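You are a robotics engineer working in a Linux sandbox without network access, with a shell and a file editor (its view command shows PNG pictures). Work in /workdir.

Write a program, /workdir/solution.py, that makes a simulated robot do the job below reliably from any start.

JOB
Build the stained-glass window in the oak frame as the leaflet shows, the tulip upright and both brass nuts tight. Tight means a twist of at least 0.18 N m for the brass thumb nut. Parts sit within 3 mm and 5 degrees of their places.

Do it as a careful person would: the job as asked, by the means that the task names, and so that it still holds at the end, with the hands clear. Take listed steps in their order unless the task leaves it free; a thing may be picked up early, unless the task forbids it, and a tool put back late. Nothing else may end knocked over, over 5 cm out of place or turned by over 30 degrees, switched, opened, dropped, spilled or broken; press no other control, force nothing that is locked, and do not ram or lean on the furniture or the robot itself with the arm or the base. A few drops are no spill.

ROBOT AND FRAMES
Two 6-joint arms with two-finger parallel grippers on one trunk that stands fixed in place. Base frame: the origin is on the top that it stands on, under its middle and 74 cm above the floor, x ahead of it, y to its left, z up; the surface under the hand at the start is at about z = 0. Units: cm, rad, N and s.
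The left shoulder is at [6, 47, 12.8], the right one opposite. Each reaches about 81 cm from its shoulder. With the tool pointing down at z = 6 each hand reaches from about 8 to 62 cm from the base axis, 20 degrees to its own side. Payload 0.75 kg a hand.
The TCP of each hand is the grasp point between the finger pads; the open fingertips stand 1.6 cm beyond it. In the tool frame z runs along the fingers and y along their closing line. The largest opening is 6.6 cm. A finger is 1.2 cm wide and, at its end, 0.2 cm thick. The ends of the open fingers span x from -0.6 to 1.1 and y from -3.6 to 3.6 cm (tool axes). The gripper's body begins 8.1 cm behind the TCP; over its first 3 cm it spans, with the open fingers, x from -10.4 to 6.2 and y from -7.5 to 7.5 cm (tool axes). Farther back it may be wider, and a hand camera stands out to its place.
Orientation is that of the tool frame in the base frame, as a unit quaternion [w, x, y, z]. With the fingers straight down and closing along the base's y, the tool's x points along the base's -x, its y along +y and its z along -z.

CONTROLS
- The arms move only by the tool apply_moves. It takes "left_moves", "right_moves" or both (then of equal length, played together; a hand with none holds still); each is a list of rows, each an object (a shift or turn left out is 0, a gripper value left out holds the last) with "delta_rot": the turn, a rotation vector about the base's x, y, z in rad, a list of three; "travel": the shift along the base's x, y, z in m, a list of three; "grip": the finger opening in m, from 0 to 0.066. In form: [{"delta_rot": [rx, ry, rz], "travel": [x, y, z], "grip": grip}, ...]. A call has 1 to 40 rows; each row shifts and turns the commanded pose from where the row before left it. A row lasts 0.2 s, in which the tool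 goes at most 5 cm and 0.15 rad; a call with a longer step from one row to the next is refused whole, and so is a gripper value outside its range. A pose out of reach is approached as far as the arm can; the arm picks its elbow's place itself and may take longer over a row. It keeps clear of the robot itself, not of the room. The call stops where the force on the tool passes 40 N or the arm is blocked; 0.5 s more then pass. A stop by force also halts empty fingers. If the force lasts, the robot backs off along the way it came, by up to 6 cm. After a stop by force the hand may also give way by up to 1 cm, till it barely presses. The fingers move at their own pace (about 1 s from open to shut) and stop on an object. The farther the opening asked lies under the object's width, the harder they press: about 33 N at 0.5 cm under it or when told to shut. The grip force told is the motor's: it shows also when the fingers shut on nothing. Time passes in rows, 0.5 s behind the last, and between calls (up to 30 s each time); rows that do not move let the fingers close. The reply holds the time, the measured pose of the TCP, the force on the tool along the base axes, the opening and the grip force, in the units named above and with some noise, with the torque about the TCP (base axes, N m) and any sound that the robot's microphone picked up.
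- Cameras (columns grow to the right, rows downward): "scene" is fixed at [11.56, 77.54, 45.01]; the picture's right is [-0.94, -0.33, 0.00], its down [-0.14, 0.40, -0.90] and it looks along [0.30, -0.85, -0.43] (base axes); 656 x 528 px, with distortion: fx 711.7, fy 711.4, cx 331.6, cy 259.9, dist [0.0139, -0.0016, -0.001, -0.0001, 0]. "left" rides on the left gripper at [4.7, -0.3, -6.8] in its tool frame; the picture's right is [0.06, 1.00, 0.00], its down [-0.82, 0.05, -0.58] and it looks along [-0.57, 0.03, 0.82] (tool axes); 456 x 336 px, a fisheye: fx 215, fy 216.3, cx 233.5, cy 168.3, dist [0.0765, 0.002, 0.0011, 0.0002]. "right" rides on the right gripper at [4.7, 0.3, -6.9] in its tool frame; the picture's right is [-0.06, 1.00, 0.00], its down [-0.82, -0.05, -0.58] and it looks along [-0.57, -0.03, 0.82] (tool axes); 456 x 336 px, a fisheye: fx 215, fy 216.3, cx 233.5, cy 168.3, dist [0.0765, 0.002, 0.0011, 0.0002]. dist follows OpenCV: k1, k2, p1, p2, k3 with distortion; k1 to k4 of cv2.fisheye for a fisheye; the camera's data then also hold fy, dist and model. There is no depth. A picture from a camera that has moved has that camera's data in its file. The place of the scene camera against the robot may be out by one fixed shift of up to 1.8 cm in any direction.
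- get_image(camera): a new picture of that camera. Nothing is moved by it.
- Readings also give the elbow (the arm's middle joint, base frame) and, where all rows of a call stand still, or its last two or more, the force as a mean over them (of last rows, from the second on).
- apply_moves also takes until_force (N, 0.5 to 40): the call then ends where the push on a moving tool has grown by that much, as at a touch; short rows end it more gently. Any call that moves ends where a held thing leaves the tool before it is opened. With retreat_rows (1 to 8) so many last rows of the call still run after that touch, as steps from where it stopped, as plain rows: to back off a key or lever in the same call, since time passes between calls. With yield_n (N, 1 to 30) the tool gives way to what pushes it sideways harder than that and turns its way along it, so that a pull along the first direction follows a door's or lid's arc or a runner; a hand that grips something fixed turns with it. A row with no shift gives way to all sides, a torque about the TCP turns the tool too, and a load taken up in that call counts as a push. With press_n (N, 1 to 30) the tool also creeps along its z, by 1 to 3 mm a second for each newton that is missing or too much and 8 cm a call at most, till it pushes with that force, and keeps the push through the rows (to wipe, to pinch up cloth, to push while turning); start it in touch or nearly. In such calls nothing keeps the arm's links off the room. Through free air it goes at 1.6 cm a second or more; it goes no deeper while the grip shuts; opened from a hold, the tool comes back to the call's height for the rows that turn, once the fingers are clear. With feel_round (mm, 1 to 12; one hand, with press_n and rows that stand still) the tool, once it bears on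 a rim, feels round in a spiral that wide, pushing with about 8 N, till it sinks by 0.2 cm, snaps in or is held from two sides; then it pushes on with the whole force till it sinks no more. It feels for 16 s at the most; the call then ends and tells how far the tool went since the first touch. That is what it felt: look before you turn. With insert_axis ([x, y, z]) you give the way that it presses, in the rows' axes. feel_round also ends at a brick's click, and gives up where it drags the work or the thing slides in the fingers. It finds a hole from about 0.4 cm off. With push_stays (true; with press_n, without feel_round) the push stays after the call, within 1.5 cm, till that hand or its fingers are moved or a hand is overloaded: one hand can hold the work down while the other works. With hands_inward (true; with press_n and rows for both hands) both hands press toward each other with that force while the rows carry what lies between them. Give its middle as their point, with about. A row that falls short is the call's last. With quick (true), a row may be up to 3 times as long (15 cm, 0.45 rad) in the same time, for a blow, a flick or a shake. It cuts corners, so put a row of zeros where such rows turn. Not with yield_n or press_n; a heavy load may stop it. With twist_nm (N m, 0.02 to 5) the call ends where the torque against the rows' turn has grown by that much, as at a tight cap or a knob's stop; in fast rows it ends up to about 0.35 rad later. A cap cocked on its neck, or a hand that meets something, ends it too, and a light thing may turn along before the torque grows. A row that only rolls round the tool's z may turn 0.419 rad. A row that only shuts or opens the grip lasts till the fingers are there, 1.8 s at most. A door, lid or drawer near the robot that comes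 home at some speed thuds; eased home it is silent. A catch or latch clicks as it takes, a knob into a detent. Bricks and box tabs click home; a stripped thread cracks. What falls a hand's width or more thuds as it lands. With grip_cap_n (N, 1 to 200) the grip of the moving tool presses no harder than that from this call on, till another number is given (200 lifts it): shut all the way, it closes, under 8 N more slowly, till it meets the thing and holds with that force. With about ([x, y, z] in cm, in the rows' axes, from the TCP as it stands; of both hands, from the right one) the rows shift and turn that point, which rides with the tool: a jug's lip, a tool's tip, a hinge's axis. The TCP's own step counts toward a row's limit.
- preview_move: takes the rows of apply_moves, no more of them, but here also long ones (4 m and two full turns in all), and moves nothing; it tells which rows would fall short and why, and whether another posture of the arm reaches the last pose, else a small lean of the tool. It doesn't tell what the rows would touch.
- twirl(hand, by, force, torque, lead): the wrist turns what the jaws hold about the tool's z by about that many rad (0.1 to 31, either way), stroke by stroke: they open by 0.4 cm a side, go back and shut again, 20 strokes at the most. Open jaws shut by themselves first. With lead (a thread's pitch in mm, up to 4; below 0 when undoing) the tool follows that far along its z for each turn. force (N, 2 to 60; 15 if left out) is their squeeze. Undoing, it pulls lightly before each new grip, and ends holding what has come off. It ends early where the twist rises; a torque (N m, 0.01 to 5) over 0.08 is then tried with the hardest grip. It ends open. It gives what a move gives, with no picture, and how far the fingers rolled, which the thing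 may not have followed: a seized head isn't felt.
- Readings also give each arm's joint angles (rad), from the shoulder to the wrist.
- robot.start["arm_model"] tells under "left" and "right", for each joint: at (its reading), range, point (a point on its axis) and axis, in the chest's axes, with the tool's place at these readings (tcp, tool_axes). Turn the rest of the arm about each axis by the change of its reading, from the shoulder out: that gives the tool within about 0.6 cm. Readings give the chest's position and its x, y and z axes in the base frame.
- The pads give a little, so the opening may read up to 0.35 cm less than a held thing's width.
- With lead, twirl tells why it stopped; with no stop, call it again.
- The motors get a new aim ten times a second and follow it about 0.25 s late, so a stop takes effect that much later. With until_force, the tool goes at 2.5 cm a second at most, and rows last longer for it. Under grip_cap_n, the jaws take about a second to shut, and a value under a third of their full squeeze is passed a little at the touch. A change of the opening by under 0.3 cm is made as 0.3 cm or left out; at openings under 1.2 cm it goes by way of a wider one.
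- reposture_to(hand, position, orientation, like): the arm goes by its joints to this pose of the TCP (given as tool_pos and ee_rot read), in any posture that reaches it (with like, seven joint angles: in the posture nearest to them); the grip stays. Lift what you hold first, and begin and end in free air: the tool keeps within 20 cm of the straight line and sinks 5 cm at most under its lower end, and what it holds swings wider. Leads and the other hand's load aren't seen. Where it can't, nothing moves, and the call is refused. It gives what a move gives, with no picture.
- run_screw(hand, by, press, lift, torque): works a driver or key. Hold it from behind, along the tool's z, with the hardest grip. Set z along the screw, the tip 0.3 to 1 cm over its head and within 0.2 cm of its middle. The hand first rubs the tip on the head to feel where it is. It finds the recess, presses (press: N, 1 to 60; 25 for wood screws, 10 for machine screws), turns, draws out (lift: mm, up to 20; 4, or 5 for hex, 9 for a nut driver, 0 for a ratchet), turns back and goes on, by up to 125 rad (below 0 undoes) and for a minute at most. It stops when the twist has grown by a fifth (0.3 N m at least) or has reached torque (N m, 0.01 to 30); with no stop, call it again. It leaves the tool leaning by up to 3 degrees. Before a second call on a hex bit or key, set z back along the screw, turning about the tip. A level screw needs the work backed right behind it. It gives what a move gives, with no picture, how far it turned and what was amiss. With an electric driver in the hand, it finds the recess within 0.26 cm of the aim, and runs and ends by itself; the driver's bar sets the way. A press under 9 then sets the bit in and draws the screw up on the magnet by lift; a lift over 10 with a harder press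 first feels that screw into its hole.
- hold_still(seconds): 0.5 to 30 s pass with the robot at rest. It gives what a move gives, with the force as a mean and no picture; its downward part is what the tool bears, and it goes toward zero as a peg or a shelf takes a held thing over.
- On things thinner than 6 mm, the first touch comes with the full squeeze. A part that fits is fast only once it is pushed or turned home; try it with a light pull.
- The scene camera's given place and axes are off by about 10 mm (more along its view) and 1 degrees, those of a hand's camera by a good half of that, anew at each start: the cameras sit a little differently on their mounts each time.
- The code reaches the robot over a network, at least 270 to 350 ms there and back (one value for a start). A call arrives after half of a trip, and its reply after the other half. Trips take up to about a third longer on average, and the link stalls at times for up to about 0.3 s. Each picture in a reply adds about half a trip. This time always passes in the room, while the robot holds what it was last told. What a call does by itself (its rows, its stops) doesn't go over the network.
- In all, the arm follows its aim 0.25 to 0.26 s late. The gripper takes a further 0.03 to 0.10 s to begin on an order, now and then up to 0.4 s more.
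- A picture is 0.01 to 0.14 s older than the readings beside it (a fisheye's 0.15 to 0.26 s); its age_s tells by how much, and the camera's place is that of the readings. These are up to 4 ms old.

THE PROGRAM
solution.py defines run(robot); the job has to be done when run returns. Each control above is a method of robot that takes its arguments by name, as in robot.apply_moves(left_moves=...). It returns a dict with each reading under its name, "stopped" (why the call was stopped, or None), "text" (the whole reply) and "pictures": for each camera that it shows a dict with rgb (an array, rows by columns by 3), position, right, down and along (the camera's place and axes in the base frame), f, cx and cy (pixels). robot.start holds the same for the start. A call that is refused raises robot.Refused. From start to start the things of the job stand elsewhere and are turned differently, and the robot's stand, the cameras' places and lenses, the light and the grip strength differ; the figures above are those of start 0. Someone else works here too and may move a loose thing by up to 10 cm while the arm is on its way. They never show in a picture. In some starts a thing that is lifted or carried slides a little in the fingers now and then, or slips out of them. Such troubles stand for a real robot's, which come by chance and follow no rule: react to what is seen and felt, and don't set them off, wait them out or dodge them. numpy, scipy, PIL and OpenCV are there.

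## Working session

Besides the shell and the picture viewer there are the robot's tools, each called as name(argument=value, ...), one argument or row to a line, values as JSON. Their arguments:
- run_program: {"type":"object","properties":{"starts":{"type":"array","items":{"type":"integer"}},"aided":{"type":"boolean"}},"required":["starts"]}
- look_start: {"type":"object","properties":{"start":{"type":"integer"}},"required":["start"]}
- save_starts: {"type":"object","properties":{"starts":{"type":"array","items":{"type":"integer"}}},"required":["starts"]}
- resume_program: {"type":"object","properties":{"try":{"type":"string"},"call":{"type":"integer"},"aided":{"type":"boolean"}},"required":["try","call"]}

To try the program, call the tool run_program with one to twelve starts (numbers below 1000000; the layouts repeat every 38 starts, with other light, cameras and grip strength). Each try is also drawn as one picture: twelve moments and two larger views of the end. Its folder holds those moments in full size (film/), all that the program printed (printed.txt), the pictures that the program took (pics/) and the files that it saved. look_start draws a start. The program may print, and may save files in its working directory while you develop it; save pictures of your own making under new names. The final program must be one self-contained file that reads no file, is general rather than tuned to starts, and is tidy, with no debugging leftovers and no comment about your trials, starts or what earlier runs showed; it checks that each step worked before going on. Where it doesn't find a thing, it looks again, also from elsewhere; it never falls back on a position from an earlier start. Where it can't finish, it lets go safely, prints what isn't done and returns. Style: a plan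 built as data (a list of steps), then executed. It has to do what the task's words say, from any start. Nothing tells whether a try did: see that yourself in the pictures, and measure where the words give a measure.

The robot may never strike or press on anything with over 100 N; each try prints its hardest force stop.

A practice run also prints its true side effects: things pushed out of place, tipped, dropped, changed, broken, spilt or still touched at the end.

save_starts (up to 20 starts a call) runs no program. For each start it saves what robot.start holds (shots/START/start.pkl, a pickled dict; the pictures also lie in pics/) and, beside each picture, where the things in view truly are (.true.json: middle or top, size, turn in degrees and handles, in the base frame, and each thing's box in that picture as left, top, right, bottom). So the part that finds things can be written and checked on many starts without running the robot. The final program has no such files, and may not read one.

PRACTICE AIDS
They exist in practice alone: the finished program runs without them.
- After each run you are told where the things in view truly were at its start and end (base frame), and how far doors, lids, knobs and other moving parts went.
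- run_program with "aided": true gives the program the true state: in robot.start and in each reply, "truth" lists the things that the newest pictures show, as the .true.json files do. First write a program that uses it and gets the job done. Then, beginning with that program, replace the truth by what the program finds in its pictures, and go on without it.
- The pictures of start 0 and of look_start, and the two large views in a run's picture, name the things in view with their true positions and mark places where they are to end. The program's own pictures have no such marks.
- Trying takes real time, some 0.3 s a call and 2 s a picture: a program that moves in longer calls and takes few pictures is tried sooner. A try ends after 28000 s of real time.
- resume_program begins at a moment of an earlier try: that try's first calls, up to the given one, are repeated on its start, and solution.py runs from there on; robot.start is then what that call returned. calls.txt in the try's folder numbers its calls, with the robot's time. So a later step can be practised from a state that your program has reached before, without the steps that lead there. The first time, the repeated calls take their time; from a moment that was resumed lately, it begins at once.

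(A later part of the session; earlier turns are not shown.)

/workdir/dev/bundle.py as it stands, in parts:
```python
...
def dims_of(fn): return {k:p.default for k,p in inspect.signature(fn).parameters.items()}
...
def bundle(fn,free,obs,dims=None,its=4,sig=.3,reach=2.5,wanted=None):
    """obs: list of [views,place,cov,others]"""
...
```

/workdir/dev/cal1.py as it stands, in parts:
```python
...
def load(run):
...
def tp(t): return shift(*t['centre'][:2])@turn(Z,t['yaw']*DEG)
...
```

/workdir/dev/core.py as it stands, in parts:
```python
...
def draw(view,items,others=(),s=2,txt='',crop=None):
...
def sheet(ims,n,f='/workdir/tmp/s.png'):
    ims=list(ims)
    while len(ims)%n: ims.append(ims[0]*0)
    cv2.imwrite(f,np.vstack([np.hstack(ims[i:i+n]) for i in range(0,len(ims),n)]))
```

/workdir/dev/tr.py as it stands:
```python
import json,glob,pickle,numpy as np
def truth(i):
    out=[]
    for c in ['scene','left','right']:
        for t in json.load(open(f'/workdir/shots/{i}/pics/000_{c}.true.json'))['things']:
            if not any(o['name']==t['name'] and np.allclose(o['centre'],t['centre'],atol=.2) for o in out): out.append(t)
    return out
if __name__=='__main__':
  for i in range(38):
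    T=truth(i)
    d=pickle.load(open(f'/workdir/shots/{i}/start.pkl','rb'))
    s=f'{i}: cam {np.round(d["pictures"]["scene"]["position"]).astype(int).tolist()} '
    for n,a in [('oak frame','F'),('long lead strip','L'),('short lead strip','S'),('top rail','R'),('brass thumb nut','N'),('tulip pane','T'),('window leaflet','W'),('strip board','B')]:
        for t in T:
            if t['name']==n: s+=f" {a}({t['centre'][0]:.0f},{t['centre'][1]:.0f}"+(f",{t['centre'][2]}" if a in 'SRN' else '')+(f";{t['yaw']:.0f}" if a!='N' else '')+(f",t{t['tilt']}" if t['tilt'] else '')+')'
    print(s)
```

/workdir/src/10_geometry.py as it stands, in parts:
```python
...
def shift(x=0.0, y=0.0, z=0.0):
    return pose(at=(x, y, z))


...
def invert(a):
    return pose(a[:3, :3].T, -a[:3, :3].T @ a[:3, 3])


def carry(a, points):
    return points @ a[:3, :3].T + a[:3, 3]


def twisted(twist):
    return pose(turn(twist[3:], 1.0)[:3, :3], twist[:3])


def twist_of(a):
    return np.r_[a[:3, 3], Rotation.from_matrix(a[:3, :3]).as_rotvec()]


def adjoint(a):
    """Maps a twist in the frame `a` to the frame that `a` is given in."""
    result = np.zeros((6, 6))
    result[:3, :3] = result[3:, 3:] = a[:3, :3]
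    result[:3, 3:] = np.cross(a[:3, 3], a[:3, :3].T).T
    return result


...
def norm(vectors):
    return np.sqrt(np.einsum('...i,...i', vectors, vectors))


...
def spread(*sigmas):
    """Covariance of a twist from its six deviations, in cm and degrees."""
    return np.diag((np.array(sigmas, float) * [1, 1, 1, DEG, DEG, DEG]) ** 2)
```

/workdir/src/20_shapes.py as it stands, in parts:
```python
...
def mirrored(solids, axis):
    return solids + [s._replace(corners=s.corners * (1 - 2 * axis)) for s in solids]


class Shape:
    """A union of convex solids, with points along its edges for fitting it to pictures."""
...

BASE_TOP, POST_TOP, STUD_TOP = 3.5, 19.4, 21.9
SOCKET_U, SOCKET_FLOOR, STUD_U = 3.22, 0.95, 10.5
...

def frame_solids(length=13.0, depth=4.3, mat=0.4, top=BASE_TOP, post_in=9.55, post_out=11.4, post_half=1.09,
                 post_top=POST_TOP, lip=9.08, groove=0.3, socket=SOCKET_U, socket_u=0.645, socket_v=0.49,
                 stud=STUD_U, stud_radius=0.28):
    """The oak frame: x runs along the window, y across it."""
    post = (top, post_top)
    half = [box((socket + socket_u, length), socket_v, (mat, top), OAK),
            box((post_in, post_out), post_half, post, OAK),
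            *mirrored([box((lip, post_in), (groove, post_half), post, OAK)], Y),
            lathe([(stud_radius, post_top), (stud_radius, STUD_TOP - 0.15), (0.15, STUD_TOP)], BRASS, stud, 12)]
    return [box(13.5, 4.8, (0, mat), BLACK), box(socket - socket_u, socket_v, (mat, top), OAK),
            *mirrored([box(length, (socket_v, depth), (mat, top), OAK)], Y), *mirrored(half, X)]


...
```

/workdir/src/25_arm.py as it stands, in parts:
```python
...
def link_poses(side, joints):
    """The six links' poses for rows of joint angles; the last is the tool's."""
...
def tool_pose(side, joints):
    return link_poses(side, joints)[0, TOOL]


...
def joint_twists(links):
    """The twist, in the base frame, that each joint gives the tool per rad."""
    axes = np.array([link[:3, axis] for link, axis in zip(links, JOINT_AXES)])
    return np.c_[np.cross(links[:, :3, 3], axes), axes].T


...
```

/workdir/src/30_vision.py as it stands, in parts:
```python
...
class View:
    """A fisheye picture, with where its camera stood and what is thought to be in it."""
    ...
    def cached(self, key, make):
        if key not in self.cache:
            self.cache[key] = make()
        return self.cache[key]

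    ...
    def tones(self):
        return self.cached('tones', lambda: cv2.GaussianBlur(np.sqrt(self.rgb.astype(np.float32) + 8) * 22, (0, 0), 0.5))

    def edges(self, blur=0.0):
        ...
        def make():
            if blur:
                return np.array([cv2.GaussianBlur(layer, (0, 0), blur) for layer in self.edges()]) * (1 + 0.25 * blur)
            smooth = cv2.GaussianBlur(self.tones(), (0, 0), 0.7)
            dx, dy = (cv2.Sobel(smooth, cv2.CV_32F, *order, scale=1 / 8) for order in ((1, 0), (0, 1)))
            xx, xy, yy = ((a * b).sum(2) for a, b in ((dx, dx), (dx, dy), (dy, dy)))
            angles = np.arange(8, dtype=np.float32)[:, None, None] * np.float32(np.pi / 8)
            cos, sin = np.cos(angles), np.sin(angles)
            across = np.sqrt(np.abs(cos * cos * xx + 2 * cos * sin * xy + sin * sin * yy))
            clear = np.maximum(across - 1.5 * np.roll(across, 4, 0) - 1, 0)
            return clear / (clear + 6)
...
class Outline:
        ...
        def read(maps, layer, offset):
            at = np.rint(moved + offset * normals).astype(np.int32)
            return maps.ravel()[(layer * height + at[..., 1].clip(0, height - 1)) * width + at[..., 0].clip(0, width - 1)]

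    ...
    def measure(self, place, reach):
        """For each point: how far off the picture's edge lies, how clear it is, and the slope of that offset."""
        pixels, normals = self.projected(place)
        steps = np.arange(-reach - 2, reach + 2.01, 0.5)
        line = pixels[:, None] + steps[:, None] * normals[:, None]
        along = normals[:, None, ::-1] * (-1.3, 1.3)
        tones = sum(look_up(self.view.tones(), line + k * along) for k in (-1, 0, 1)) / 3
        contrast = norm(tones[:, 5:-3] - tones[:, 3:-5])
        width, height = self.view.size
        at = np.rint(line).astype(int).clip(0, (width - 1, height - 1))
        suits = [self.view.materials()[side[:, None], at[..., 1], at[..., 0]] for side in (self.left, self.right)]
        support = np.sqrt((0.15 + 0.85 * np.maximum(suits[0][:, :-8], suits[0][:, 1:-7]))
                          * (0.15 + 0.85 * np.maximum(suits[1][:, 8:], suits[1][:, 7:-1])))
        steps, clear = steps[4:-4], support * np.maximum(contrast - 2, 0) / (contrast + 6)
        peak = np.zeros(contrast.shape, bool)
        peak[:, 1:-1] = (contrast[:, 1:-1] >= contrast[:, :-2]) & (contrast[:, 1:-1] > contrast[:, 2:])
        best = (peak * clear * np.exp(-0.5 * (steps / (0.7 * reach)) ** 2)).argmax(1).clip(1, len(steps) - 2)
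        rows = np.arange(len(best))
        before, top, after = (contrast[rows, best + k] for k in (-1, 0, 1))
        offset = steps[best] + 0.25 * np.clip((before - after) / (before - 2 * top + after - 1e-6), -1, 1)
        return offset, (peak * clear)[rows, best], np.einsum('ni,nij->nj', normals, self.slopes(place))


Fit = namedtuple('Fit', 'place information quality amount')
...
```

View /workdir/tmp/s.png

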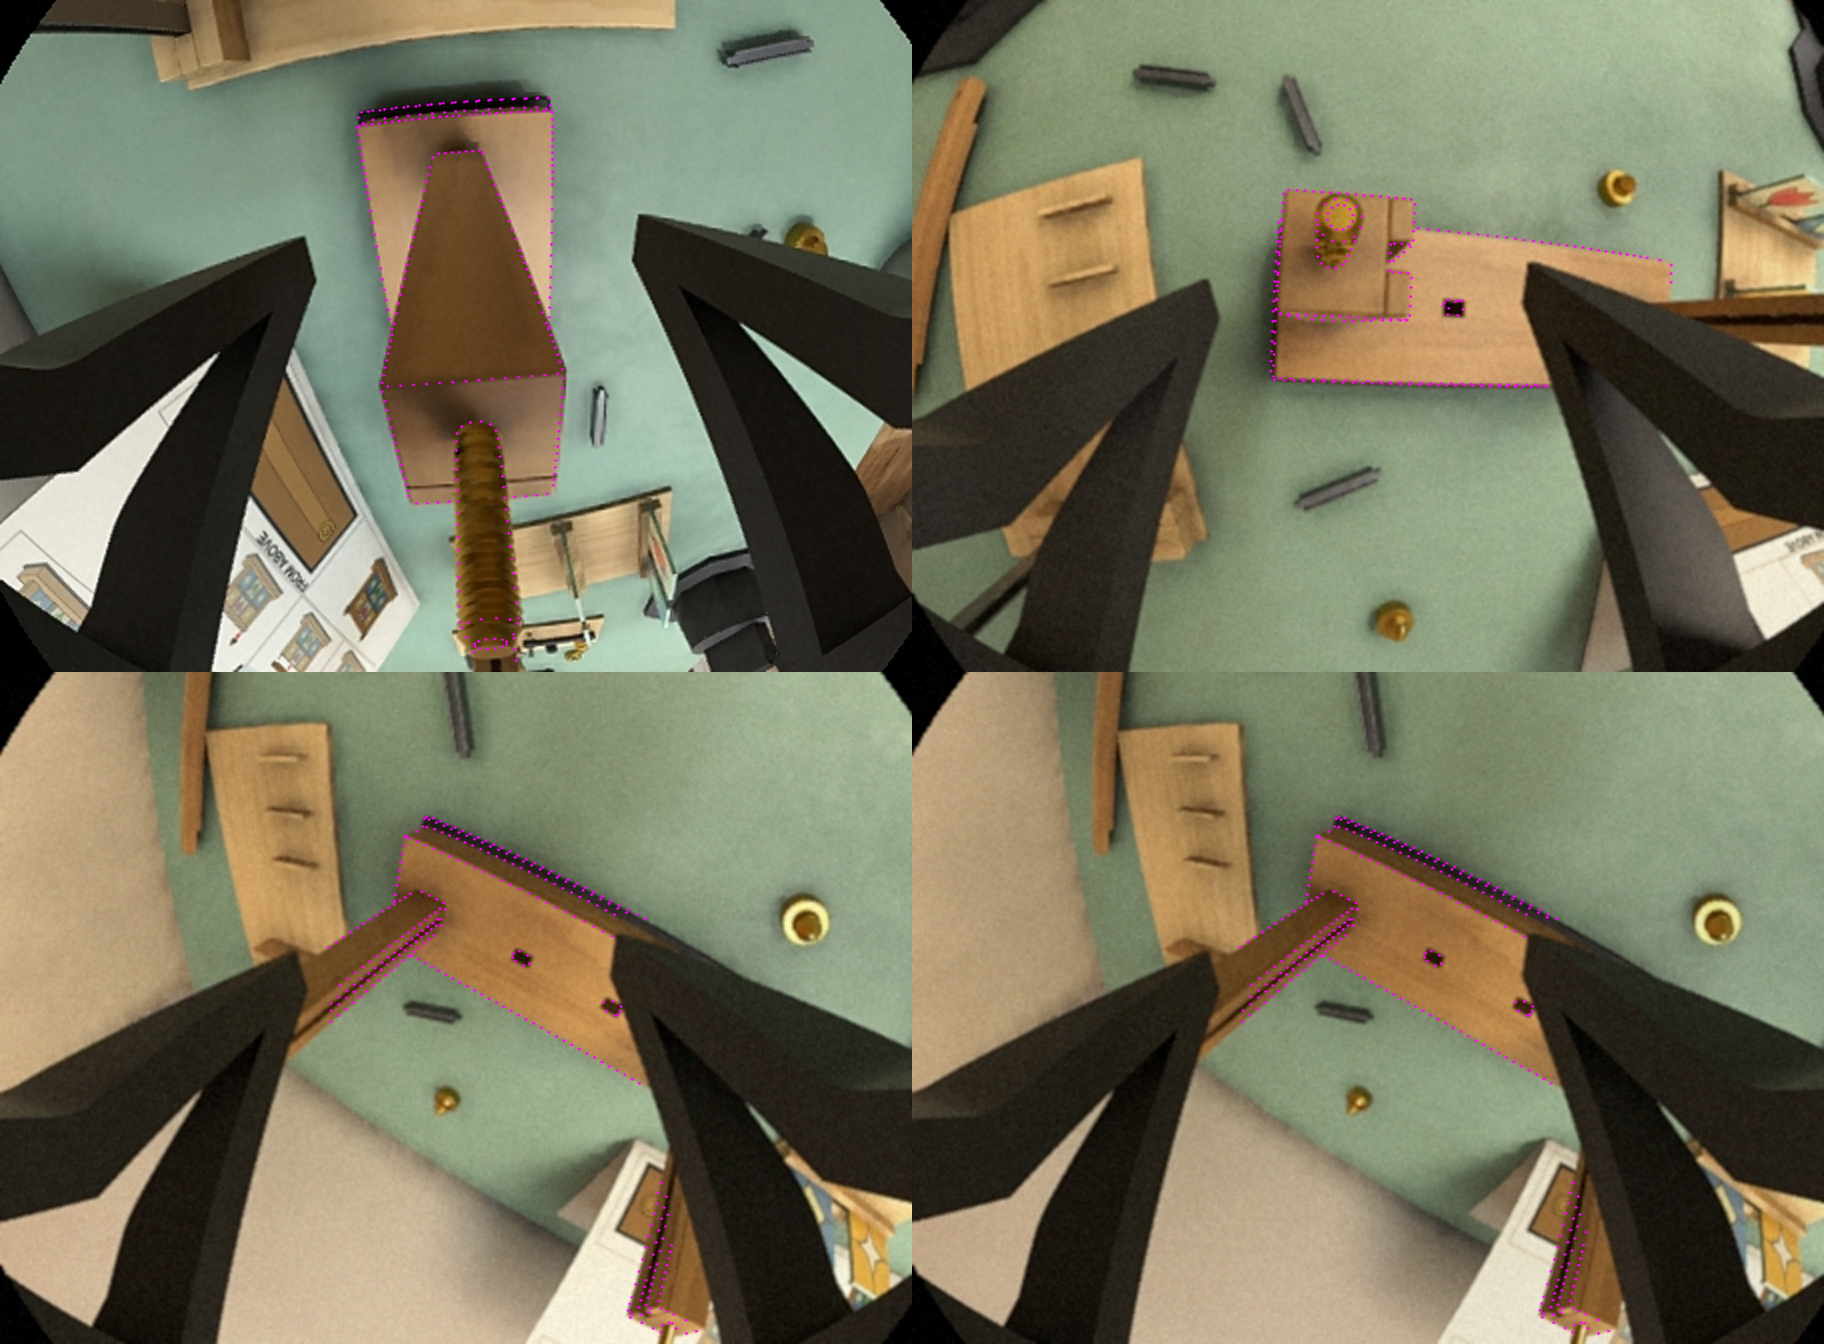

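```bash
cd /workdir/dev; cat > b1.py <<'EOF'
from bundle import *
res=pickle.load(open('/workdir/tmp/cal.pkl','rb'));obs=[];meta=[]
for run,r in res.items():
    V={v.i:v for v in load(run)}
    for i,f in r:
        f=Fit(*f)
        if f.amount>130 and f.quality>.62: obs.append([[V[i]],f.place,spread(1,1,1,3,3,3),[]]);meta.append((run,i))
print(len(obs))
free=[k for k in dims_of(frame_solids)]
d=dict(length=13.066,depth=4.317,mat=0.515,top=3.287,post_in=9.535,post_out=11.449,post_half=1.073,post_top=19.294,lip=9.135,groove=0.254)
for g in (1.,1.5,2.2):
    View.tones=lambda s:s.cached('tones',lambda:cv2.GaussianBlur((s.rgb.astype(np.float32)/128)**g*(128/g),(0,0),.5))
    print(g);d=bundle(frame_solids,free,obs,d,its=6)
EOF
time python3 b1.py | awk 'NR<3||NR%8==0||NR%8==2||NR%8==7'
```

```text
4720
100
q 0.756 length=13.044 depth=4.301 mat=0.536 top=3.286 post_in=9.530 post_out=11.435 post_half=1.075 post_top=19.269 lip=9.109 groove=0.267 socket=3.219 socket_u=0.630 socket_v=0.460 stud=10.519 stud_radius=0.275
q 0.757 length=13.044 depth=4.302 mat=0.535 top=3.277 post_in=9.532 post_out=11.436 post_half=1.075 post_top=19.262 lip=9.109 groove=0.268 socket=3.219 socket_u=0.630 socket_v=0.460 stud=10.519 stud_radius=0.273
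sd length=0.005 depth=0.004 mat=0.012 top=0.008 post_in=0.008 post_out=0.006 post_half=0.002 post_top=0.005 lip=0.005 groove=0.004 socket=0.005 socket_u=0.004 socket_v=0.005 stud=0.007 stud_radius=0.001
q 0.749 length=13.017 depth=4.286 mat=0.566 top=3.270 post_in=9.527 post_out=11.419 post_half=1.080 post_top=19.235 lip=9.082 groove=0.282 socket=3.214 socket_u=0.657 socket_v=0.492 stud=10.495 stud_radius=0.274
q 0.749 length=13.016 depth=4.285 mat=0.562 top=3.268 post_in=9.527 post_out=11.418 post_half=1.080 post_top=19.233 lip=9.081 groove=0.281 socket=3.214 socket_u=0.656 socket_v=0.493 stud=10.493 stud_radius=0.274
sd length=0.005 depth=0.004 mat=0.012 top=0.008 post_in=0.008 post_out=0.006 post_half=0.002 post_top=0.005 lip=0.005 groove=0.004 socket=0.005 socket_u=0.004 socket_v=0.005 stud=0.007 stud_radius=0.001
q 0.719 length=12.988 depth=4.266 mat=0.609 top=3.291 post_in=9.521 post_out=11.403 post_half=1.085 post_top=19.231 lip=9.054 groove=0.295 socket=3.209 socket_u=0.685 socket_v=0.524 stud=10.472 stud_radius=0.278
q 0.720 length=12.988 depth=4.266 mat=0.610 top=3.292 post_in=9.520 post_out=11.403 post_half=1.085 post_top=19.232 lip=9.054 groove=0.295 socket=3.209 socket_u=0.686 socket_v=0.523 stud=10.470 stud_radius=0.278
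sd length=0.006 depth=0.004 mat=0.013 top=0.009 post_in=0.008 post_out=0.007 post_half=0.002 post_top=0.005 lip=0.006 groove=0.004 socket=0.005 socket_u=0.004 socket_v=0.005 stud=0.007 stud_radius=0.001
real	0m55.420s
user	0m54.566s
sys	0m0.796s
```

```bash
cd /workdir; python3 - <<'EOF'
import re
s=open('src/30_vision.py').read()
s=s.replace("lambda: cv2.GaussianBlur(np.sqrt(self.rgb.astype(np.float32) + 8) * 22, (0, 0), 0.5))","lambda: cv2.GaussianBlur(self.rgb.astype(np.float32), (0, 0), 0.5))")
s=s.replace("smooth = cv2.GaussianBlur(self.tones(), (0, 0), 0.7)","smooth = cv2.GaussianBlur(22 * np.sqrt(self.tones() + 8), (0, 0), 0.7)")
s=s.replace("""        steps, clear = steps[4:-4], support * np.maximum(contrast - 2, 0) / (contrast + 6)
""","""        strength = contrast * 11 / np.sqrt(tones[:, 4:-4].mean(2) + 8)
        steps, clear = steps[4:-4], support * np.maximum(strength - 2, 0) / (strength + 6)
""")
open('src/30_vision.py','w').write(s)
s=open('src/20_shapes.py').read()
s=s.replace("BASE_TOP, POST_TOP, STUD_TOP = 3.5, 19.4, 21.9","BASE_TOP, POST_TOP, STUD_TOP = 3.27, 19.25, 21.9")
s=s.replace("length=13.0, depth=4.3, mat=0.4, top=BASE_TOP, post_in=9.55, post_out=11.4, post_half=1.09,","length=13.03, depth=4.3, mat=0.53, top=BASE_TOP, post_in=9.53, post_out=11.43, post_half=1.075,")
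s=s.replace("lip=9.08, groove=0.3, socket=SOCKET_U, socket_u=0.645, socket_v=0.49,","lip=9.1, groove=0.27, socket=SOCKET_U, socket_u=0.63, socket_v=0.46,")
s=s.replace("stud_radius=0.28","stud_radius=0.275")
open('src/20_shapes.py','w').write(s)
EOF
cd dev; python3 cal1.py 008_start10 008_start13 008_start20 008_start27 006_start0 >/dev/null
cat > reg.py <<'EOF'
from cal1 import *
res=pickle.load(open('/workdir/tmp/cal.pkl','rb'));D={}
S=np.array([1,1,1,57.3,57.3,57.3])
for run,r in res.items():
    V={v.i:v for v in load(run)};F=tp([t for t in truth(int(run.split('start')[1])%38) if t['name']=='oak frame'][0])
    for i,f in r:
        f=Fit(*f);v=V[i]
        if f.quality>.6 and f.amount>80: D.setdefault((run,v.h),[]).append(dict(i=i,q=v.q,tool=v.tool,M=v.mount,f=f,F=F,cam=v.pose,read=v.l['read'],cmd=v.l['cmd'][v.h]))
pickle.dump({k:[{**d,'f':tuple(d['f'])} for d in v] for k,v in D.items()},open('/workdir/tmp/reg.pkl','wb'))
EOF
python3 reg.py
cat > reg2.py <<'EOF'
from core import *
from scipy.optimize import least_squares
D=pickle.load(open('/workdir/tmp/reg.pkl','rb'));S=np.array([1,1,1,57.3,57.3,57.3])
def torques(h,q):
    L=link_poses(h,q)[0];J=joint_twists(L)
    pts=[(.5*(L[1,:3,3]+L[2,:3,3]),1.0,1),(.5*(L[2,:3,3]+L[3,:3,3]),.7,2),(carry(L[5],np.array([-.5,0,-13.])),1.0,5)]
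    t=np.zeros(6)
    for p,m,k in pts: t[:k+1]+=(np.r_[0,0,-m,np.cross(p,[0,0,-m])]@J)[:k+1]
    return t/10
def solve(key,feat,sig,show=False):
    ds=D[key];h=key[1];Ph=[feat(h,d) for d in ds];n=Ph[0].shape[1];Ws=[]
    for d in ds:
        A=adjoint(invert(d['tool'])@d['f'][0]);C=A@np.linalg.inv(d['f'][1]+np.eye(6)*1e-3)@A.T+spread(.1,.1,.1,.2,.2,.2);Ws.append(np.linalg.cholesky(np.linalg.inv(C)).T)
    def errs(x):
        F=ds[0]['F']@twisted([x[6],x[7],0,0,0,x[8]]);out=[]
        for d,P in zip(ds,Ph):
            cam=F@invert(d['f'][0])@d['cam'];T=tool_pose(h,d['q']+P@x[9:])@twisted(x[:6])
            out.append(twist_of(invert(T)@cam@invert(d['M'])))
        return np.array(out)
    sg=np.r_[.5,.5,.5,.015,.015,.015,.1,.1,.01,sig]
    r=least_squares(lambda x:np.r_[np.concatenate([W@e for W,e in zip(Ws,errs(x))]),x/sg],np.zeros(9+n),loss='soft_l1',f_scale=2)
    e=errs(r.x);print(key[0][4:],key[1][0],len(ds),'rms',np.sqrt((e**2).mean(0))*S,'chi %.2f'%np.sqrt((r.fun**2).sum()/6/len(ds)),'M',r.x[:6]*S,'x',r.x[9:]*57.3)
    return r.x,e
if __name__=='__main__':
  for name,feat,sig in [('off',lambda h,d:np.eye(6),[.05]*6),('sag',lambda h,d:np.c_[np.eye(6),np.diag(torques(h,d['q']))[:,1:5]],[.05]*6+[.03]*4),
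    ('sag+back',lambda h,d:np.c_[np.eye(6),np.diag(torques(h,d['q']))[:,1:5],np.diag(np.tanh(torques(h,d['q'])/.05))[:,3:]],[.05]*6+[.03]*7)]:
    print(name)
    for k in D:
        if len(D[k])>7: solve(k,feat,sig)
EOF
python3 reg2.py
```

```text
4736
off
start10 r 13 rms [0.09 0.13 0.11 0.24 0.21 0.14] chi 0.90 M [-0.18 -0.48  0.59  0.3   0.52  0.05] x [ 0.01  0.24 -0.15 -0.03  0.33  0.57]
start13 l 20 rms [0.39 0.26 0.24 0.36 0.52 0.94] chi 2.59 M [-0.69  0.2  -0.26 -0.44 -0.7   0.04] x [ 0.5  -0.17  0.19 -2.99 -2.04  0.48]
start13 r 21 rms [0.13 0.13 0.13 0.16 0.23 0.19] chi 0.99 M [ 0.79 -0.18 -0.79 -0.21 -0.23  0.  ] x [-0.31  0.03 -0.11  2.36 -2.24  0.03]
start20 l 10 rms [0.11 0.15 0.17 0.11 0.13 0.1 ] chi 0.71 M [-0.24 -0.43  0.97 -0.04 -0.15  0.17] x [ 0.48  0.23 -0.28 -1.79  0.14  1.92]
start20 r 22 rms [0.17 0.09 0.11 0.2  0.22 0.15] chi 0.87 M [-0.08  0.27  0.59 -0.28 -0.37 -0.25] x [ 0.75  0.13 -0.18 -1.44 -0.74 -3.13]
start27 r 20 rms [0.14 0.06 0.11 0.09 0.2  0.11] chi 0.51 M [ 0.06 -0.43  0.16  0.06 -0.5  -0.08] x [-0.38  0.13 -0.    0.63  0.72 -0.93]
sag
start10 r 13 rms [0.08 0.12 0.11 0.24 0.16 0.14] chi 0.79 M [-0.16 -0.54  0.62  0.37  0.58  0.06] x [ 0.03  0.1  -0.41  0.08  0.39  0.65  0.01  0.07  0.24  0.8 ]
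start13 l 20 rms [0.4  0.27 0.24 0.35 0.51 0.94] chi 2.58 M [-0.65  0.21 -0.29 -0.46 -0.66  0.04] x [ 0.51 -0.06  0.01 -3.01 -2.08  0.48 -0.01  0.04  0.13 -0.21]
start13 r 21 rms [0.13 0.13 0.13 0.15 0.23 0.19] chi 0.96 M [ 0.79 -0.18 -0.79 -0.22 -0.23  0.  ] x [-0.31 -0.18 -0.19  2.36 -2.27  0.04  0.02  0.04 -0.02  0.1 ]
start20 l 10 rms [0.11 0.14 0.09 0.14 0.17 0.12] chi 0.60 M [-0.21 -0.38  0.99 -0.07 -0.24  0.16] x [ 0.44 -0.15 -0.51 -1.73  0.18  1.82  0.09  0.05  0.41  0.37]
start20 r 22 rms [0.16 0.09 0.12 0.16 0.17 0.18] chi 0.83 M [-0.09  0.27  0.6  -0.24 -0.39 -0.25] x [ 0.7   0.01 -0.12 -1.31 -0.74 -3.12  0.01  0.    0.42 -0.03]
start27 r 20 rms [0.13 0.06 0.11 0.09 0.22 0.11] chi 0.50 M [ 0.06 -0.43  0.15  0.06 -0.51 -0.08] x [-0.36  0.18 -0.31  0.6   0.71 -0.91 -0.    0.07 -0.14 -0.05]
sag+back
start10 r 13 rms [0.08 0.12 0.11 0.23 0.16 0.11] chi 0.76 M [-0.17 -0.54  0.65  0.39  0.59  0.06] x [ 0.01  0.11 -0.31  0.1   0.48  0.63  0.01  0.02  0.1   1.19  0.07 -0.09  0.3 ]
start13 l 20 rms [0.4  0.26 0.24 0.35 0.49 0.94] chi 2.58 M [-0.65  0.22 -0.29 -0.46 -0.64  0.05] x [ 0.5  -0.08 -0.02 -3.   -2.07  0.5  -0.01  0.05  0.27  0.12 -0.05 -0.1   0.08]
start13 r 21 rms [0.13 0.13 0.13 0.15 0.24 0.18] chi 0.96 M [ 0.79 -0.18 -0.79 -0.22 -0.23  0.01] x [-0.31 -0.17 -0.18  2.36 -2.28  0.05  0.02  0.04  0.06  0.04 -0.04  0.01  0.12]
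start20 l 10 rms [0.11 0.14 0.08 0.15 0.18 0.08] chi 0.58 M [-0.21 -0.38  1.01 -0.06 -0.28  0.15] x [ 0.43 -0.15 -0.64 -1.69  0.22  1.75  0.09  0.07  0.78  0.34 -0.07  0.03  0.19]
start20 r 22 rms [0.16 0.09 0.12 0.16 0.17 0.18] chi 0.83 M [-0.09  0.26  0.59 -0.22 -0.39 -0.25] x [ 0.69  0.01 -0.09 -1.3  -0.75 -3.13  0.01 -0.    0.32 -0.12  0.04  0.03 -0.1 ]
start27 r 20 rms [0.13 0.05 0.11 0.09 0.22 0.11] chi 0.50 M [ 0.06 -0.43  0.14  0.06 -0.52 -0.08] x [-0.35  0.17 -0.29  0.59  0.71 -0.91 -0.    0.07 -0.28 -0.07  0.05  0.01 -0.02]
```

```bash
cd /workdir/dev; cat > t.py <<'EOF'
from reg2 import *
for k in [('008_start13','left'),('008_start20','right')]:
  x,e=solve(k,lambda h,d:np.eye(6),[.05]*6)
  for d,r in zip(D[k],e):
    A=adjoint(invert(d['tool'])@d['f'][0]);C=A@np.linalg.inv(d['f'][1])@A.T
    print(d['i'],r*S,np.sqrt(np.diag(C))*S,'%.2f'%d['f'][2],d['q'],'%.1f'%norm(d['cmd'][:3,3]-d['tool'][:3,3]))
EOF
python3 t.py
```

```text
start13 l 20 rms [0.39 0.26 0.24 0.36 0.52 0.94] chi 2.59 M [-0.69  0.2  -0.26 -0.44 -0.7   0.04] x [ 0.5  -0.17  0.19 -2.99 -2.04  0.48]
0 [-0.06 -0.08 -0.07 -0.17  0.03 -0.  ] [0.12 0.1  0.07 0.18 0.22 0.11] 0.78 [-0.52 -0.08  1.57 -0.85  1.45 -0.64] 0.4
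1 [-0.08 -0.1  -0.06 -0.17  0.17  0.01] [0.06 0.06 0.06 0.14 0.14 0.08] 0.83 [-0.95 -0.22  1.85 -0.48  0.86 -0.96] 0.4
2 [ 0.02  0.05 -0.11  0.13  0.13  0.17] [0.07 0.09 0.07 0.15 0.15 0.13] 0.83 [-1.34 -0.23  1.74  0.1   1.19 -0.75] 4.3
3 [-0.04 -0.05 -0.09 -0.02  0.2   0.1 ] [0.08 0.09 0.07 0.16 0.15 0.13] 0.81 [-1.34 -0.23  1.74  0.1   1.19 -0.75] 9.5
4 [-0.07 -0.04 -0.04 -0.24  0.12 -0.21] [0.09 0.18 0.12 0.26 0.2  0.27] 0.90 [-1.17 -0.11  1.93 -1.79  0.13 -0.58] 9.4
5 [-0.15 -0.13  0.03 -0.23  0.14 -0.51] [0.09 0.16 0.13 0.23 0.2  0.24] 0.91 [-1.19 -0.09  1.87 -1.36  0.08 -1.07] 3.4
6 [-0.06 -0.16  0.24 -0.21 -0.1  -0.3 ] [0.07 0.11 0.14 0.19 0.2  0.13] 0.83 [-0.75 -0.17  1.78 -1.4   0.51 -1.63] 3.9
7 [-0.05  0.15  0.12  0.02  0.02  0.08] [0.02 0.02 0.03 0.07 0.11 0.06] 0.78 [-0.85  0.64  0.72 -0.85  1.51 -1.28] 3.6
8 [ 1.62 -0.91 -0.94  1.39 -2.05  3.71] [0.06 0.04 0.03 0.1  0.15 0.09] 0.69 [-0.67  0.91  0.28 -1.15  1.9  -1.31] 14.3
9 [-0.12  0.29  0.17 -0.   -0.33  0.18] [0.03 0.02 0.02 0.07 0.1  0.06] 0.85 [-0.69  0.91  0.3  -1.11  1.9  -1.27] 7.0
10 [ 0.2  -0.12  0.24 -0.12 -0.49 -0.21] [0.08 0.18 0.16 0.23 0.27 0.21] 0.70 [-0.23  0.21  2.11 -1.92  1.84 -0.77] 7.1
11 [ 0.03  0.03  0.02 -0.18 -0.01 -0.09] [0.05 0.15 0.17 0.23 0.42 0.31] 0.82 [-0.7   0.39  2.23 -2.46  1.72 -0.18] 7.5
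12 [ 0.01 -0.09  0.11 -0.1  -0.09 -0.18] [0.23 0.18 0.09 0.17 0.37 0.36] 0.77 [-0.77  0.19  1.07 -0.11  1.89  0.21] 7.1
13 [ 0.    0.09  0.17  0.09 -0.21  0.1 ] [0.19 0.12 0.07 0.14 0.32 0.26] 0.74 [-0.83  0.52  0.52 -0.13  2.19  0.13] 7.6
14 [-0.02 -0.02  0.1   0.06  0.05 -0.14] [0.2  0.14 0.07 0.13 0.32 0.32] 0.77 [-0.87  0.52  0.52 -0.07  2.2   0.16] 16.7
15 [-0.06  0.28 -0.15  0.45  0.62  0.91] [0.05 0.27 0.1  0.34 0.23 0.62] 0.87 [-1.27  0.33  1.5   0.75  1.47  0.15] 16.7
16 [ 0.24  0.49 -0.12  0.44  0.16  1.35] [0.12 0.35 0.1  0.34 0.27 0.78] 0.87 [-1.34  0.22  1.83  0.81  1.3  -0.28] 18.4
17 [ 0.32  0.01 -0.18 -0.03 -0.29 -0.54] [0.26 0.24 0.14 0.31 0.18 0.34] 0.60 [-0.69  0.38  0.43  0.16  2.21 -0.07] 32.5
19 [ 0.37  0.05  0.    0.03 -0.29 -0.51] [0.29 0.28 0.14 0.35 0.18 0.4 ] 0.63 [-0.63  0.37  0.5   0.05  2.2  -0.13] 19.8
20 [ 0.3   0.14 -0.03  0.1  -0.17 -0.47] [0.3  0.29 0.14 0.36 0.19 0.41] 0.61 [-0.63  0.37  0.5   0.05  2.2  -0.13] 26.1
start20 r 22 rms [0.17 0.09 0.11 0.2  0.22 0.15] chi 0.87 M [-0.08  0.27  0.59 -0.28 -0.37 -0.25] x [ 0.75  0.13 -0.18 -1.44 -0.74 -3.13]
22 [ 0.25  0.16 -0.13  0.17 -0.12  0.07] [0.09 0.07 0.05 0.11 0.14 0.13] 0.72 [ 0.03 -0.89  2.51  0.94  1.34 -0.72] 0.5
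23 [ 0.05 -0.1  -0.09  0.07 -0.02 -0.11] [0.05 0.05 0.05 0.1  0.11 0.11] 0.73 [-0.26 -0.13  2.65  1.4   1.68 -0.26] 0.5
24 [ 0.05 -0.06  0.06 -0.03 -0.04 -0.11] [0.03 0.03 0.05 0.07 0.07 0.08] 0.74 [ 0.17 -0.08  1.93  1.18  1.48  0.75] 0.2
25 [ 0.06  0.03  0.01 -0.03 -0.19  0.04] [0.05 0.06 0.05 0.11 0.1  0.1 ] 0.80 [0.08 0.57 1.08 1.25 1.85 1.88] 0.3
26 [ 0.13  0.09 -0.17  0.11 -0.07  0.13] [0.09 0.06 0.06 0.12 0.14 0.09] 0.77 [0.66 0.49 0.28 0.51 1.99 2.59] 3.4
27 [ 0.01  0.03 -0.    0.15 -0.03 -0.03] [0.08 0.06 0.06 0.11 0.13 0.09] 0.72 [ 0.76 -0.06  1.26  0.35  1.42  2.43] 3.8
28 [-0.01 -0.02 -0.    0.12 -0.14  0.01] [0.05 0.04 0.06 0.09 0.1  0.09] 0.73 [ 0.11 -0.48  2.3   1.26  1.07  2.06] 3.3
29 [ 0.02 -0.04 -0.03  0.09 -0.11 -0.03] [0.03 0.03 0.04 0.08 0.08 0.06] 0.74 [ 0.41 -0.37  2.84  2.37  0.92  1.25] 3.0
30 [ 0.25  0.24 -0.29  0.66 -0.06  0.25] [0.09 0.11 0.18 0.19 0.18 0.15] 0.65 [ 0.41 -0.58  2.8   2.4   1.08  1.34] 0.1
31 [-0.04 -0.1   0.11  0.27 -0.07 -0.17] [0.15 0.11 0.13 0.17 0.31 0.16] 0.81 [ 0.41 -0.58  2.68  2.06  1.1   1.22] 0.3
32 [-0.01 -0.07 -0.   -0.23 -0.09  0.01] [0.04 0.05 0.05 0.1  0.09 0.09] 0.81 [ 1.17  0.16  1.   -0.21  1.91 -0.02] 0.5
33 [-0.19  0.06 -0.01 -0.04  0.4   0.12] [0.04 0.06 0.03 0.11 0.1  0.12] 0.81 [ 1.25  0.63  0.41 -0.23  2.14  0.85] 0.6
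34 [-0.07 -0.01 -0.12 -0.03  0.09  0.17] [0.07 0.08 0.06 0.13 0.11 0.1 ] 0.81 [ 1.24  0.4   0.28 -0.26  2.19  0.93] 18.9
35 [-0.12  0.04 -0.01 -0.18  0.51  0.06] [0.06 0.06 0.04 0.12 0.19 0.18] 0.83 [ 1.3   0.62  0.82 -0.32  2.01  0.89] 10.1
36 [-0.13  0.04 -0.02 -0.14  0.44  0.06] [0.05 0.06 0.03 0.11 0.16 0.19] 0.85 [ 1.27  0.73  0.61 -0.32  2.18  0.86] 11.1
37 [-0.14  0.04 -0.03 -0.13  0.48  0.06] [0.05 0.06 0.03 0.11 0.16 0.19] 0.85 [ 1.27  0.73  0.61 -0.32  2.18  0.86] 8.9
38 [-0.08 -0.    0.14 -0.19  0.12  0.12] [0.06 0.02 0.02 0.06 0.14 0.15] 0.81 [0.89 0.11 1.47 0.12 1.6  0.64] 9.2
39 [-0.08  0.01  0.24 -0.15 -0.33 -0.21] [0.01 0.01 0.03 0.11 0.07 0.16] 0.62 [0.64 0.63 0.86 0.5  2.05 0.71] 8.8
40 [-0.04  0.03  0.03  0.11 -0.01 -0.13] [0.01 0.01 0.03 0.05 0.07 0.04] 0.80 [0.38 0.76 0.79 0.88 2.19 1.01] 13.8
41 [-0.01  0.01  0.06  0.11 -0.1  -0.09] [0.01 0.01 0.03 0.05 0.06 0.04] 0.82 [0.4  0.76 0.79 0.87 2.19 1.01] 17.2
42 [ 0.03 -0.18 -0.15  0.04 -0.02 -0.06] [0.07 0.06 0.05 0.12 0.12 0.11] 0.71 [-0.19  0.4   2.12  1.04  1.83 -0.25] 16.8
43 [ 0.58 -0.06  0.   -0.3   0.01 -0.43] [0.13 0.14 0.17 0.27 0.33 0.32] 0.80 [ 1.34 -0.18  2.37 -0.37  1.27  0.73] 22.1
```

```bash
cd /workdir/dev; cat > b2.py <<'EOF'
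from bundle import *
from reg2 import D,solve,S
def fing(tip_low=-0.28, tip_high=0.97, tip=0.25, low=-2.1, high=1.85, inner_low=0.05,inner_high=0.05, outer_low=2.0, outer_high=2.0,z=1.6,y=0.,w=6.6):
    blade = [(x, yy, z) for x in (tip_low, tip_high) for yy in (y, tip)]
    blade += [(low, inner_low, -2.4), (low, outer_low, -2.4), (high, inner_high, -2.4), (high, outer_high, -2.4)]
    return mirrored([Solid(np.array(blade)+[0,w/2,0], BLACK)],Y)
if __name__=='__main__':
  obs=[];show=[]
  for k in D:
    if len(D[k])<10: continue
    D[k]=[d for d in D[k] if not(k==('008_start13','left') and d['i']==8)]
    x,e=solve(k,lambda h,d:np.eye(6),[.05]*6)
    V=[v for v in load(k[0]) if v.h==k[1]][::3]
    for v in V: v.robot_parts=[];v.pose=shift(30,0,100)@twisted(x[:6])@v.mount
    obs.append([V,shift(30,0,100),spread(.1,.1,.1,.15,.15,.15),[]])
  d=dims_of(fing);sh=Shape(fing())
  sheet([draw(o[0][0],[(sh,o[1])],s=2,crop=(228,200,400,260)) for o in obs],2)
EOF
python3 b2.py
```

```text
4736
start10 r 13 rms [0.09 0.13 0.11 0.24 0.21 0.14] chi 0.90 M [-0.18 -0.48  0.59  0.3   0.52  0.05] x [ 0.01  0.24 -0.15 -0.03  0.33  0.57]
start13 l 19 rms [0.16 0.17 0.13 0.18 0.25 0.46] chi 0.84 M [-0.73  0.2  -0.24 -0.43 -0.72  0.04] x [ 0.44  0.01 -0.02 -2.99 -1.98  0.42]
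start13 r 21 rms [0.13 0.13 0.13 0.16 0.23 0.19] chi 0.99 M [ 0.79 -0.18 -0.79 -0.21 -0.23  0.  ] x [-0.31  0.03 -0.11  2.36 -2.24  0.03]
start20 l 10 rms [0.11 0.15 0.17 0.11 0.13 0.1 ] chi 0.71 M [-0.24 -0.43  0.97 -0.04 -0.15  0.17] x [ 0.48  0.23 -0.28 -1.79  0.14  1.92]
start20 r 22 rms [0.17 0.09 0.11 0.2  0.22 0.15] chi 0.87 M [-0.08  0.27  0.59 -0.28 -0.37 -0.25] x [ 0.75  0.13 -0.18 -1.44 -0.74 -3.13]
start27 r 20 rms [0.14 0.06 0.11 0.09 0.2  0.11] chi 0.51 M [ 0.06 -0.43  0.16  0.06 -0.5  -0.08] x [-0.38  0.13 -0.    0.63  0.72 -0.93]
```

View /workdir/tmp/s.png

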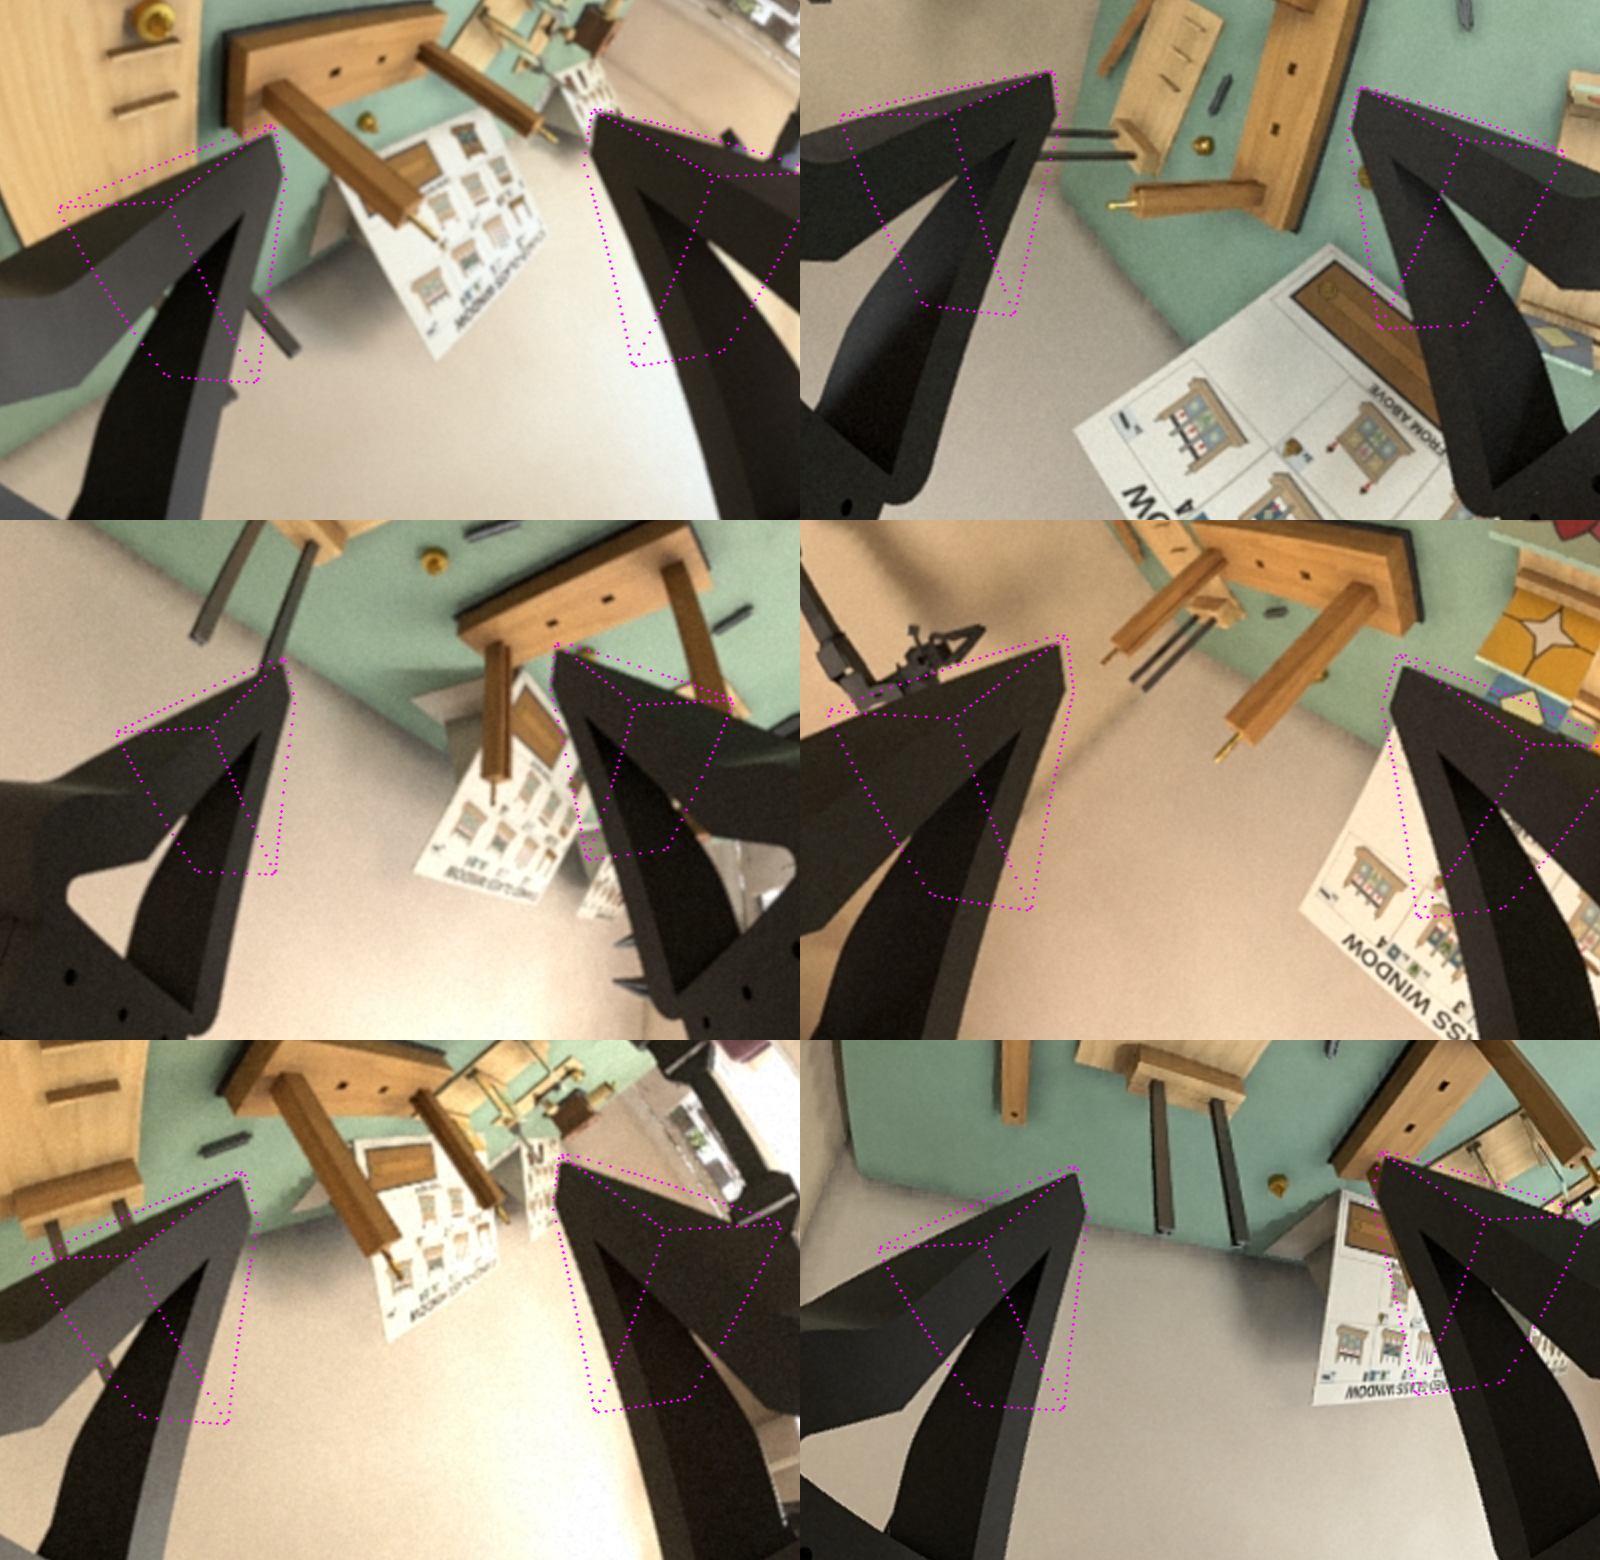

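```bash
cd /workdir/dev; cat > b2.py <<'EOF'
from bundle import *
import bundle as B
from reg2 import D,solve,S
def fing(tip_low=-0.24, tip_high=0.92, tip=0.2, low=-2.3, high=1.8, inner_low=0.45, outer_high=1.95,z=1.6,y=0.,w=6.6):
    blade = [(x, yy, z) for x in (tip_low, tip_high) for yy in (y, tip)]
    blade += [(low, inner_low, -2.4), (low, outer_high, -2.4), (high, inner_low, -2.4), (high, outer_high, -2.4)]
    return mirrored([Solid(np.array(blade)+[0,w/2,0], BLACK)],Y)
obs=[]
for k in D:
    if len(D[k])<10: continue
    D[k]=[d for d in D[k] if not(k==('008_start13','left') and d['i']==8)]
    x,e=solve(k,lambda h,d:np.eye(6),[.05]*6)
    V=[v for v in load(k[0]) if v.h==k[1]][::4]
    for v in V: v.robot_parts=[];v.pose=shift(30,0,100)@twisted(x[:6])@v.mount
    obs.append([V,shift(30,0,100),spread(.05,.05,.05,.1,.1,.1),[]])
V=load('008_start0')[-6:];print([(v.h,v.w) for v in V])
want=lambda p:p[:,2]>-2.3
free=['tip_low','tip_high','tip','low','inner_low','outer_high','y']
d=bundle(fing,free,obs,its=3,reach=6,wanted=want)
d=bundle(fing,free,obs,d,its=4,wanted=want)
sh=Shape(fing(**d));ims=[draw(o[0][0],[(sh,o[1])],s=2,crop=(228,200,400,260)) for o in obs[:2]]
for o in obs: print(twist_of(invert(shift(30,0,100))@o[1])*S)
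P=shift(30,0,100)
for v in V[::-1]:
    v.robot_parts=[];v.pose=shift(30,0,100)@v.mount;sh=Shape(fing(**{**d,'w':v.w+.002}))
    f=fit([v],sh,P,spread(.6,.6,.6,.5,.5,.5) if v is V[-1] else spread(.1,.1,.1,.2,.2,.2),[],want)
    if v is V[-1]: P=f.place
    print(v.w,f.quality,twist_of(invert(shift(30,0,100))@f.place)*S)
    if v.w<5 and v.w>.5: ims.append(draw(v,[(sh,P)],s=2,crop=(228,200,400,260)))
sheet(ims,2)
EOF
python3 b2.py | tail -24
```

```text
start20 r 22 rms [0.17 0.09 0.11 0.2  0.22 0.15] chi 0.87 M [-0.08  0.27  0.59 -0.28 -0.37 -0.25] x [ 0.75  0.13 -0.18 -1.44 -0.74 -3.13]
start27 r 20 rms [0.14 0.06 0.11 0.09 0.2  0.11] chi 0.51 M [ 0.06 -0.43  0.16  0.06 -0.5  -0.08] x [-0.38  0.13 -0.    0.63  0.72 -0.93]
[('left', 0.0), ('left', 0.99), ('left', 2.01), ('left', 2.99), ('left', 4.49), ('left', 6.6)]
q 0.123 tip_low=0.107 tip_high=1.007 tip=0.174 low=-2.519 inner_low=0.634 outer_high=2.182 y=0.058
q 0.370 tip_low=0.139 tip_high=1.044 tip=0.196 low=-1.960 inner_low=0.563 outer_high=2.156 y=0.055
q 0.566 tip_low=0.017 tip_high=1.026 tip=0.214 low=-1.451 inner_low=0.480 outer_high=2.076 y=0.055
sd tip_low=0.016 tip_high=0.014 tip=0.014 low=0.041 inner_low=0.025 outer_high=0.043 y=0.008
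q 0.889 tip_low=0.006 tip_high=1.014 tip=0.223 low=-1.429 inner_low=0.454 outer_high=2.035 y=0.058
q 0.904 tip_low=0.001 tip_high=1.009 tip=0.223 low=-1.416 inner_low=0.444 outer_high=2.021 y=0.059
q 0.904 tip_low=0.000 tip_high=1.008 tip=0.226 low=-1.416 inner_low=0.443 outer_high=2.018 y=0.059
q 0.905 tip_low=-0.000 tip_high=1.007 tip=0.227 low=-1.415 inner_low=0.443 outer_high=2.018 y=0.059
sd tip_low=0.015 tip_high=0.012 tip=0.014 low=0.031 inner_low=0.022 outer_high=0.039 y=0.008
[-0.14  0.03 -0.08 -0.08  0.15 -1.2 ]
[-0.06 -0.   -0.    0.19 -0.01  0.01]
[-0.21 -0.04  0.01  0.1   0.06  0.24]
[-0.13 -0.03 -0.27 -0.15  0.01  0.42]
[-0.18 -0.05 -0.05  0.07  0.08  0.18]
[-0.15  0.03 -0.06 -0.07 -0.01 -0.34]
6.6 0.8373486714626751 [ 0.1  -0.02  0.02  0.37  0.29  0.16]
4.49 0.8286468698136635 [ 0.07 -0.02  0.09  0.45  0.28  0.13]
2.99 0.8649353929175834 [ 0.05 -0.01  0.14  0.5   0.29  0.07]
2.01 0.7951889058551638 [-0.01 -0.01  0.28  0.45  0.34  0.14]
0.99 0.6439436824832503 [0.04 0.01 0.14 0.35 0.39 0.17]
0.0 0.6383233862716575 [ 0.03  0.02 -0.01  0.42  0.38  0.14]
```

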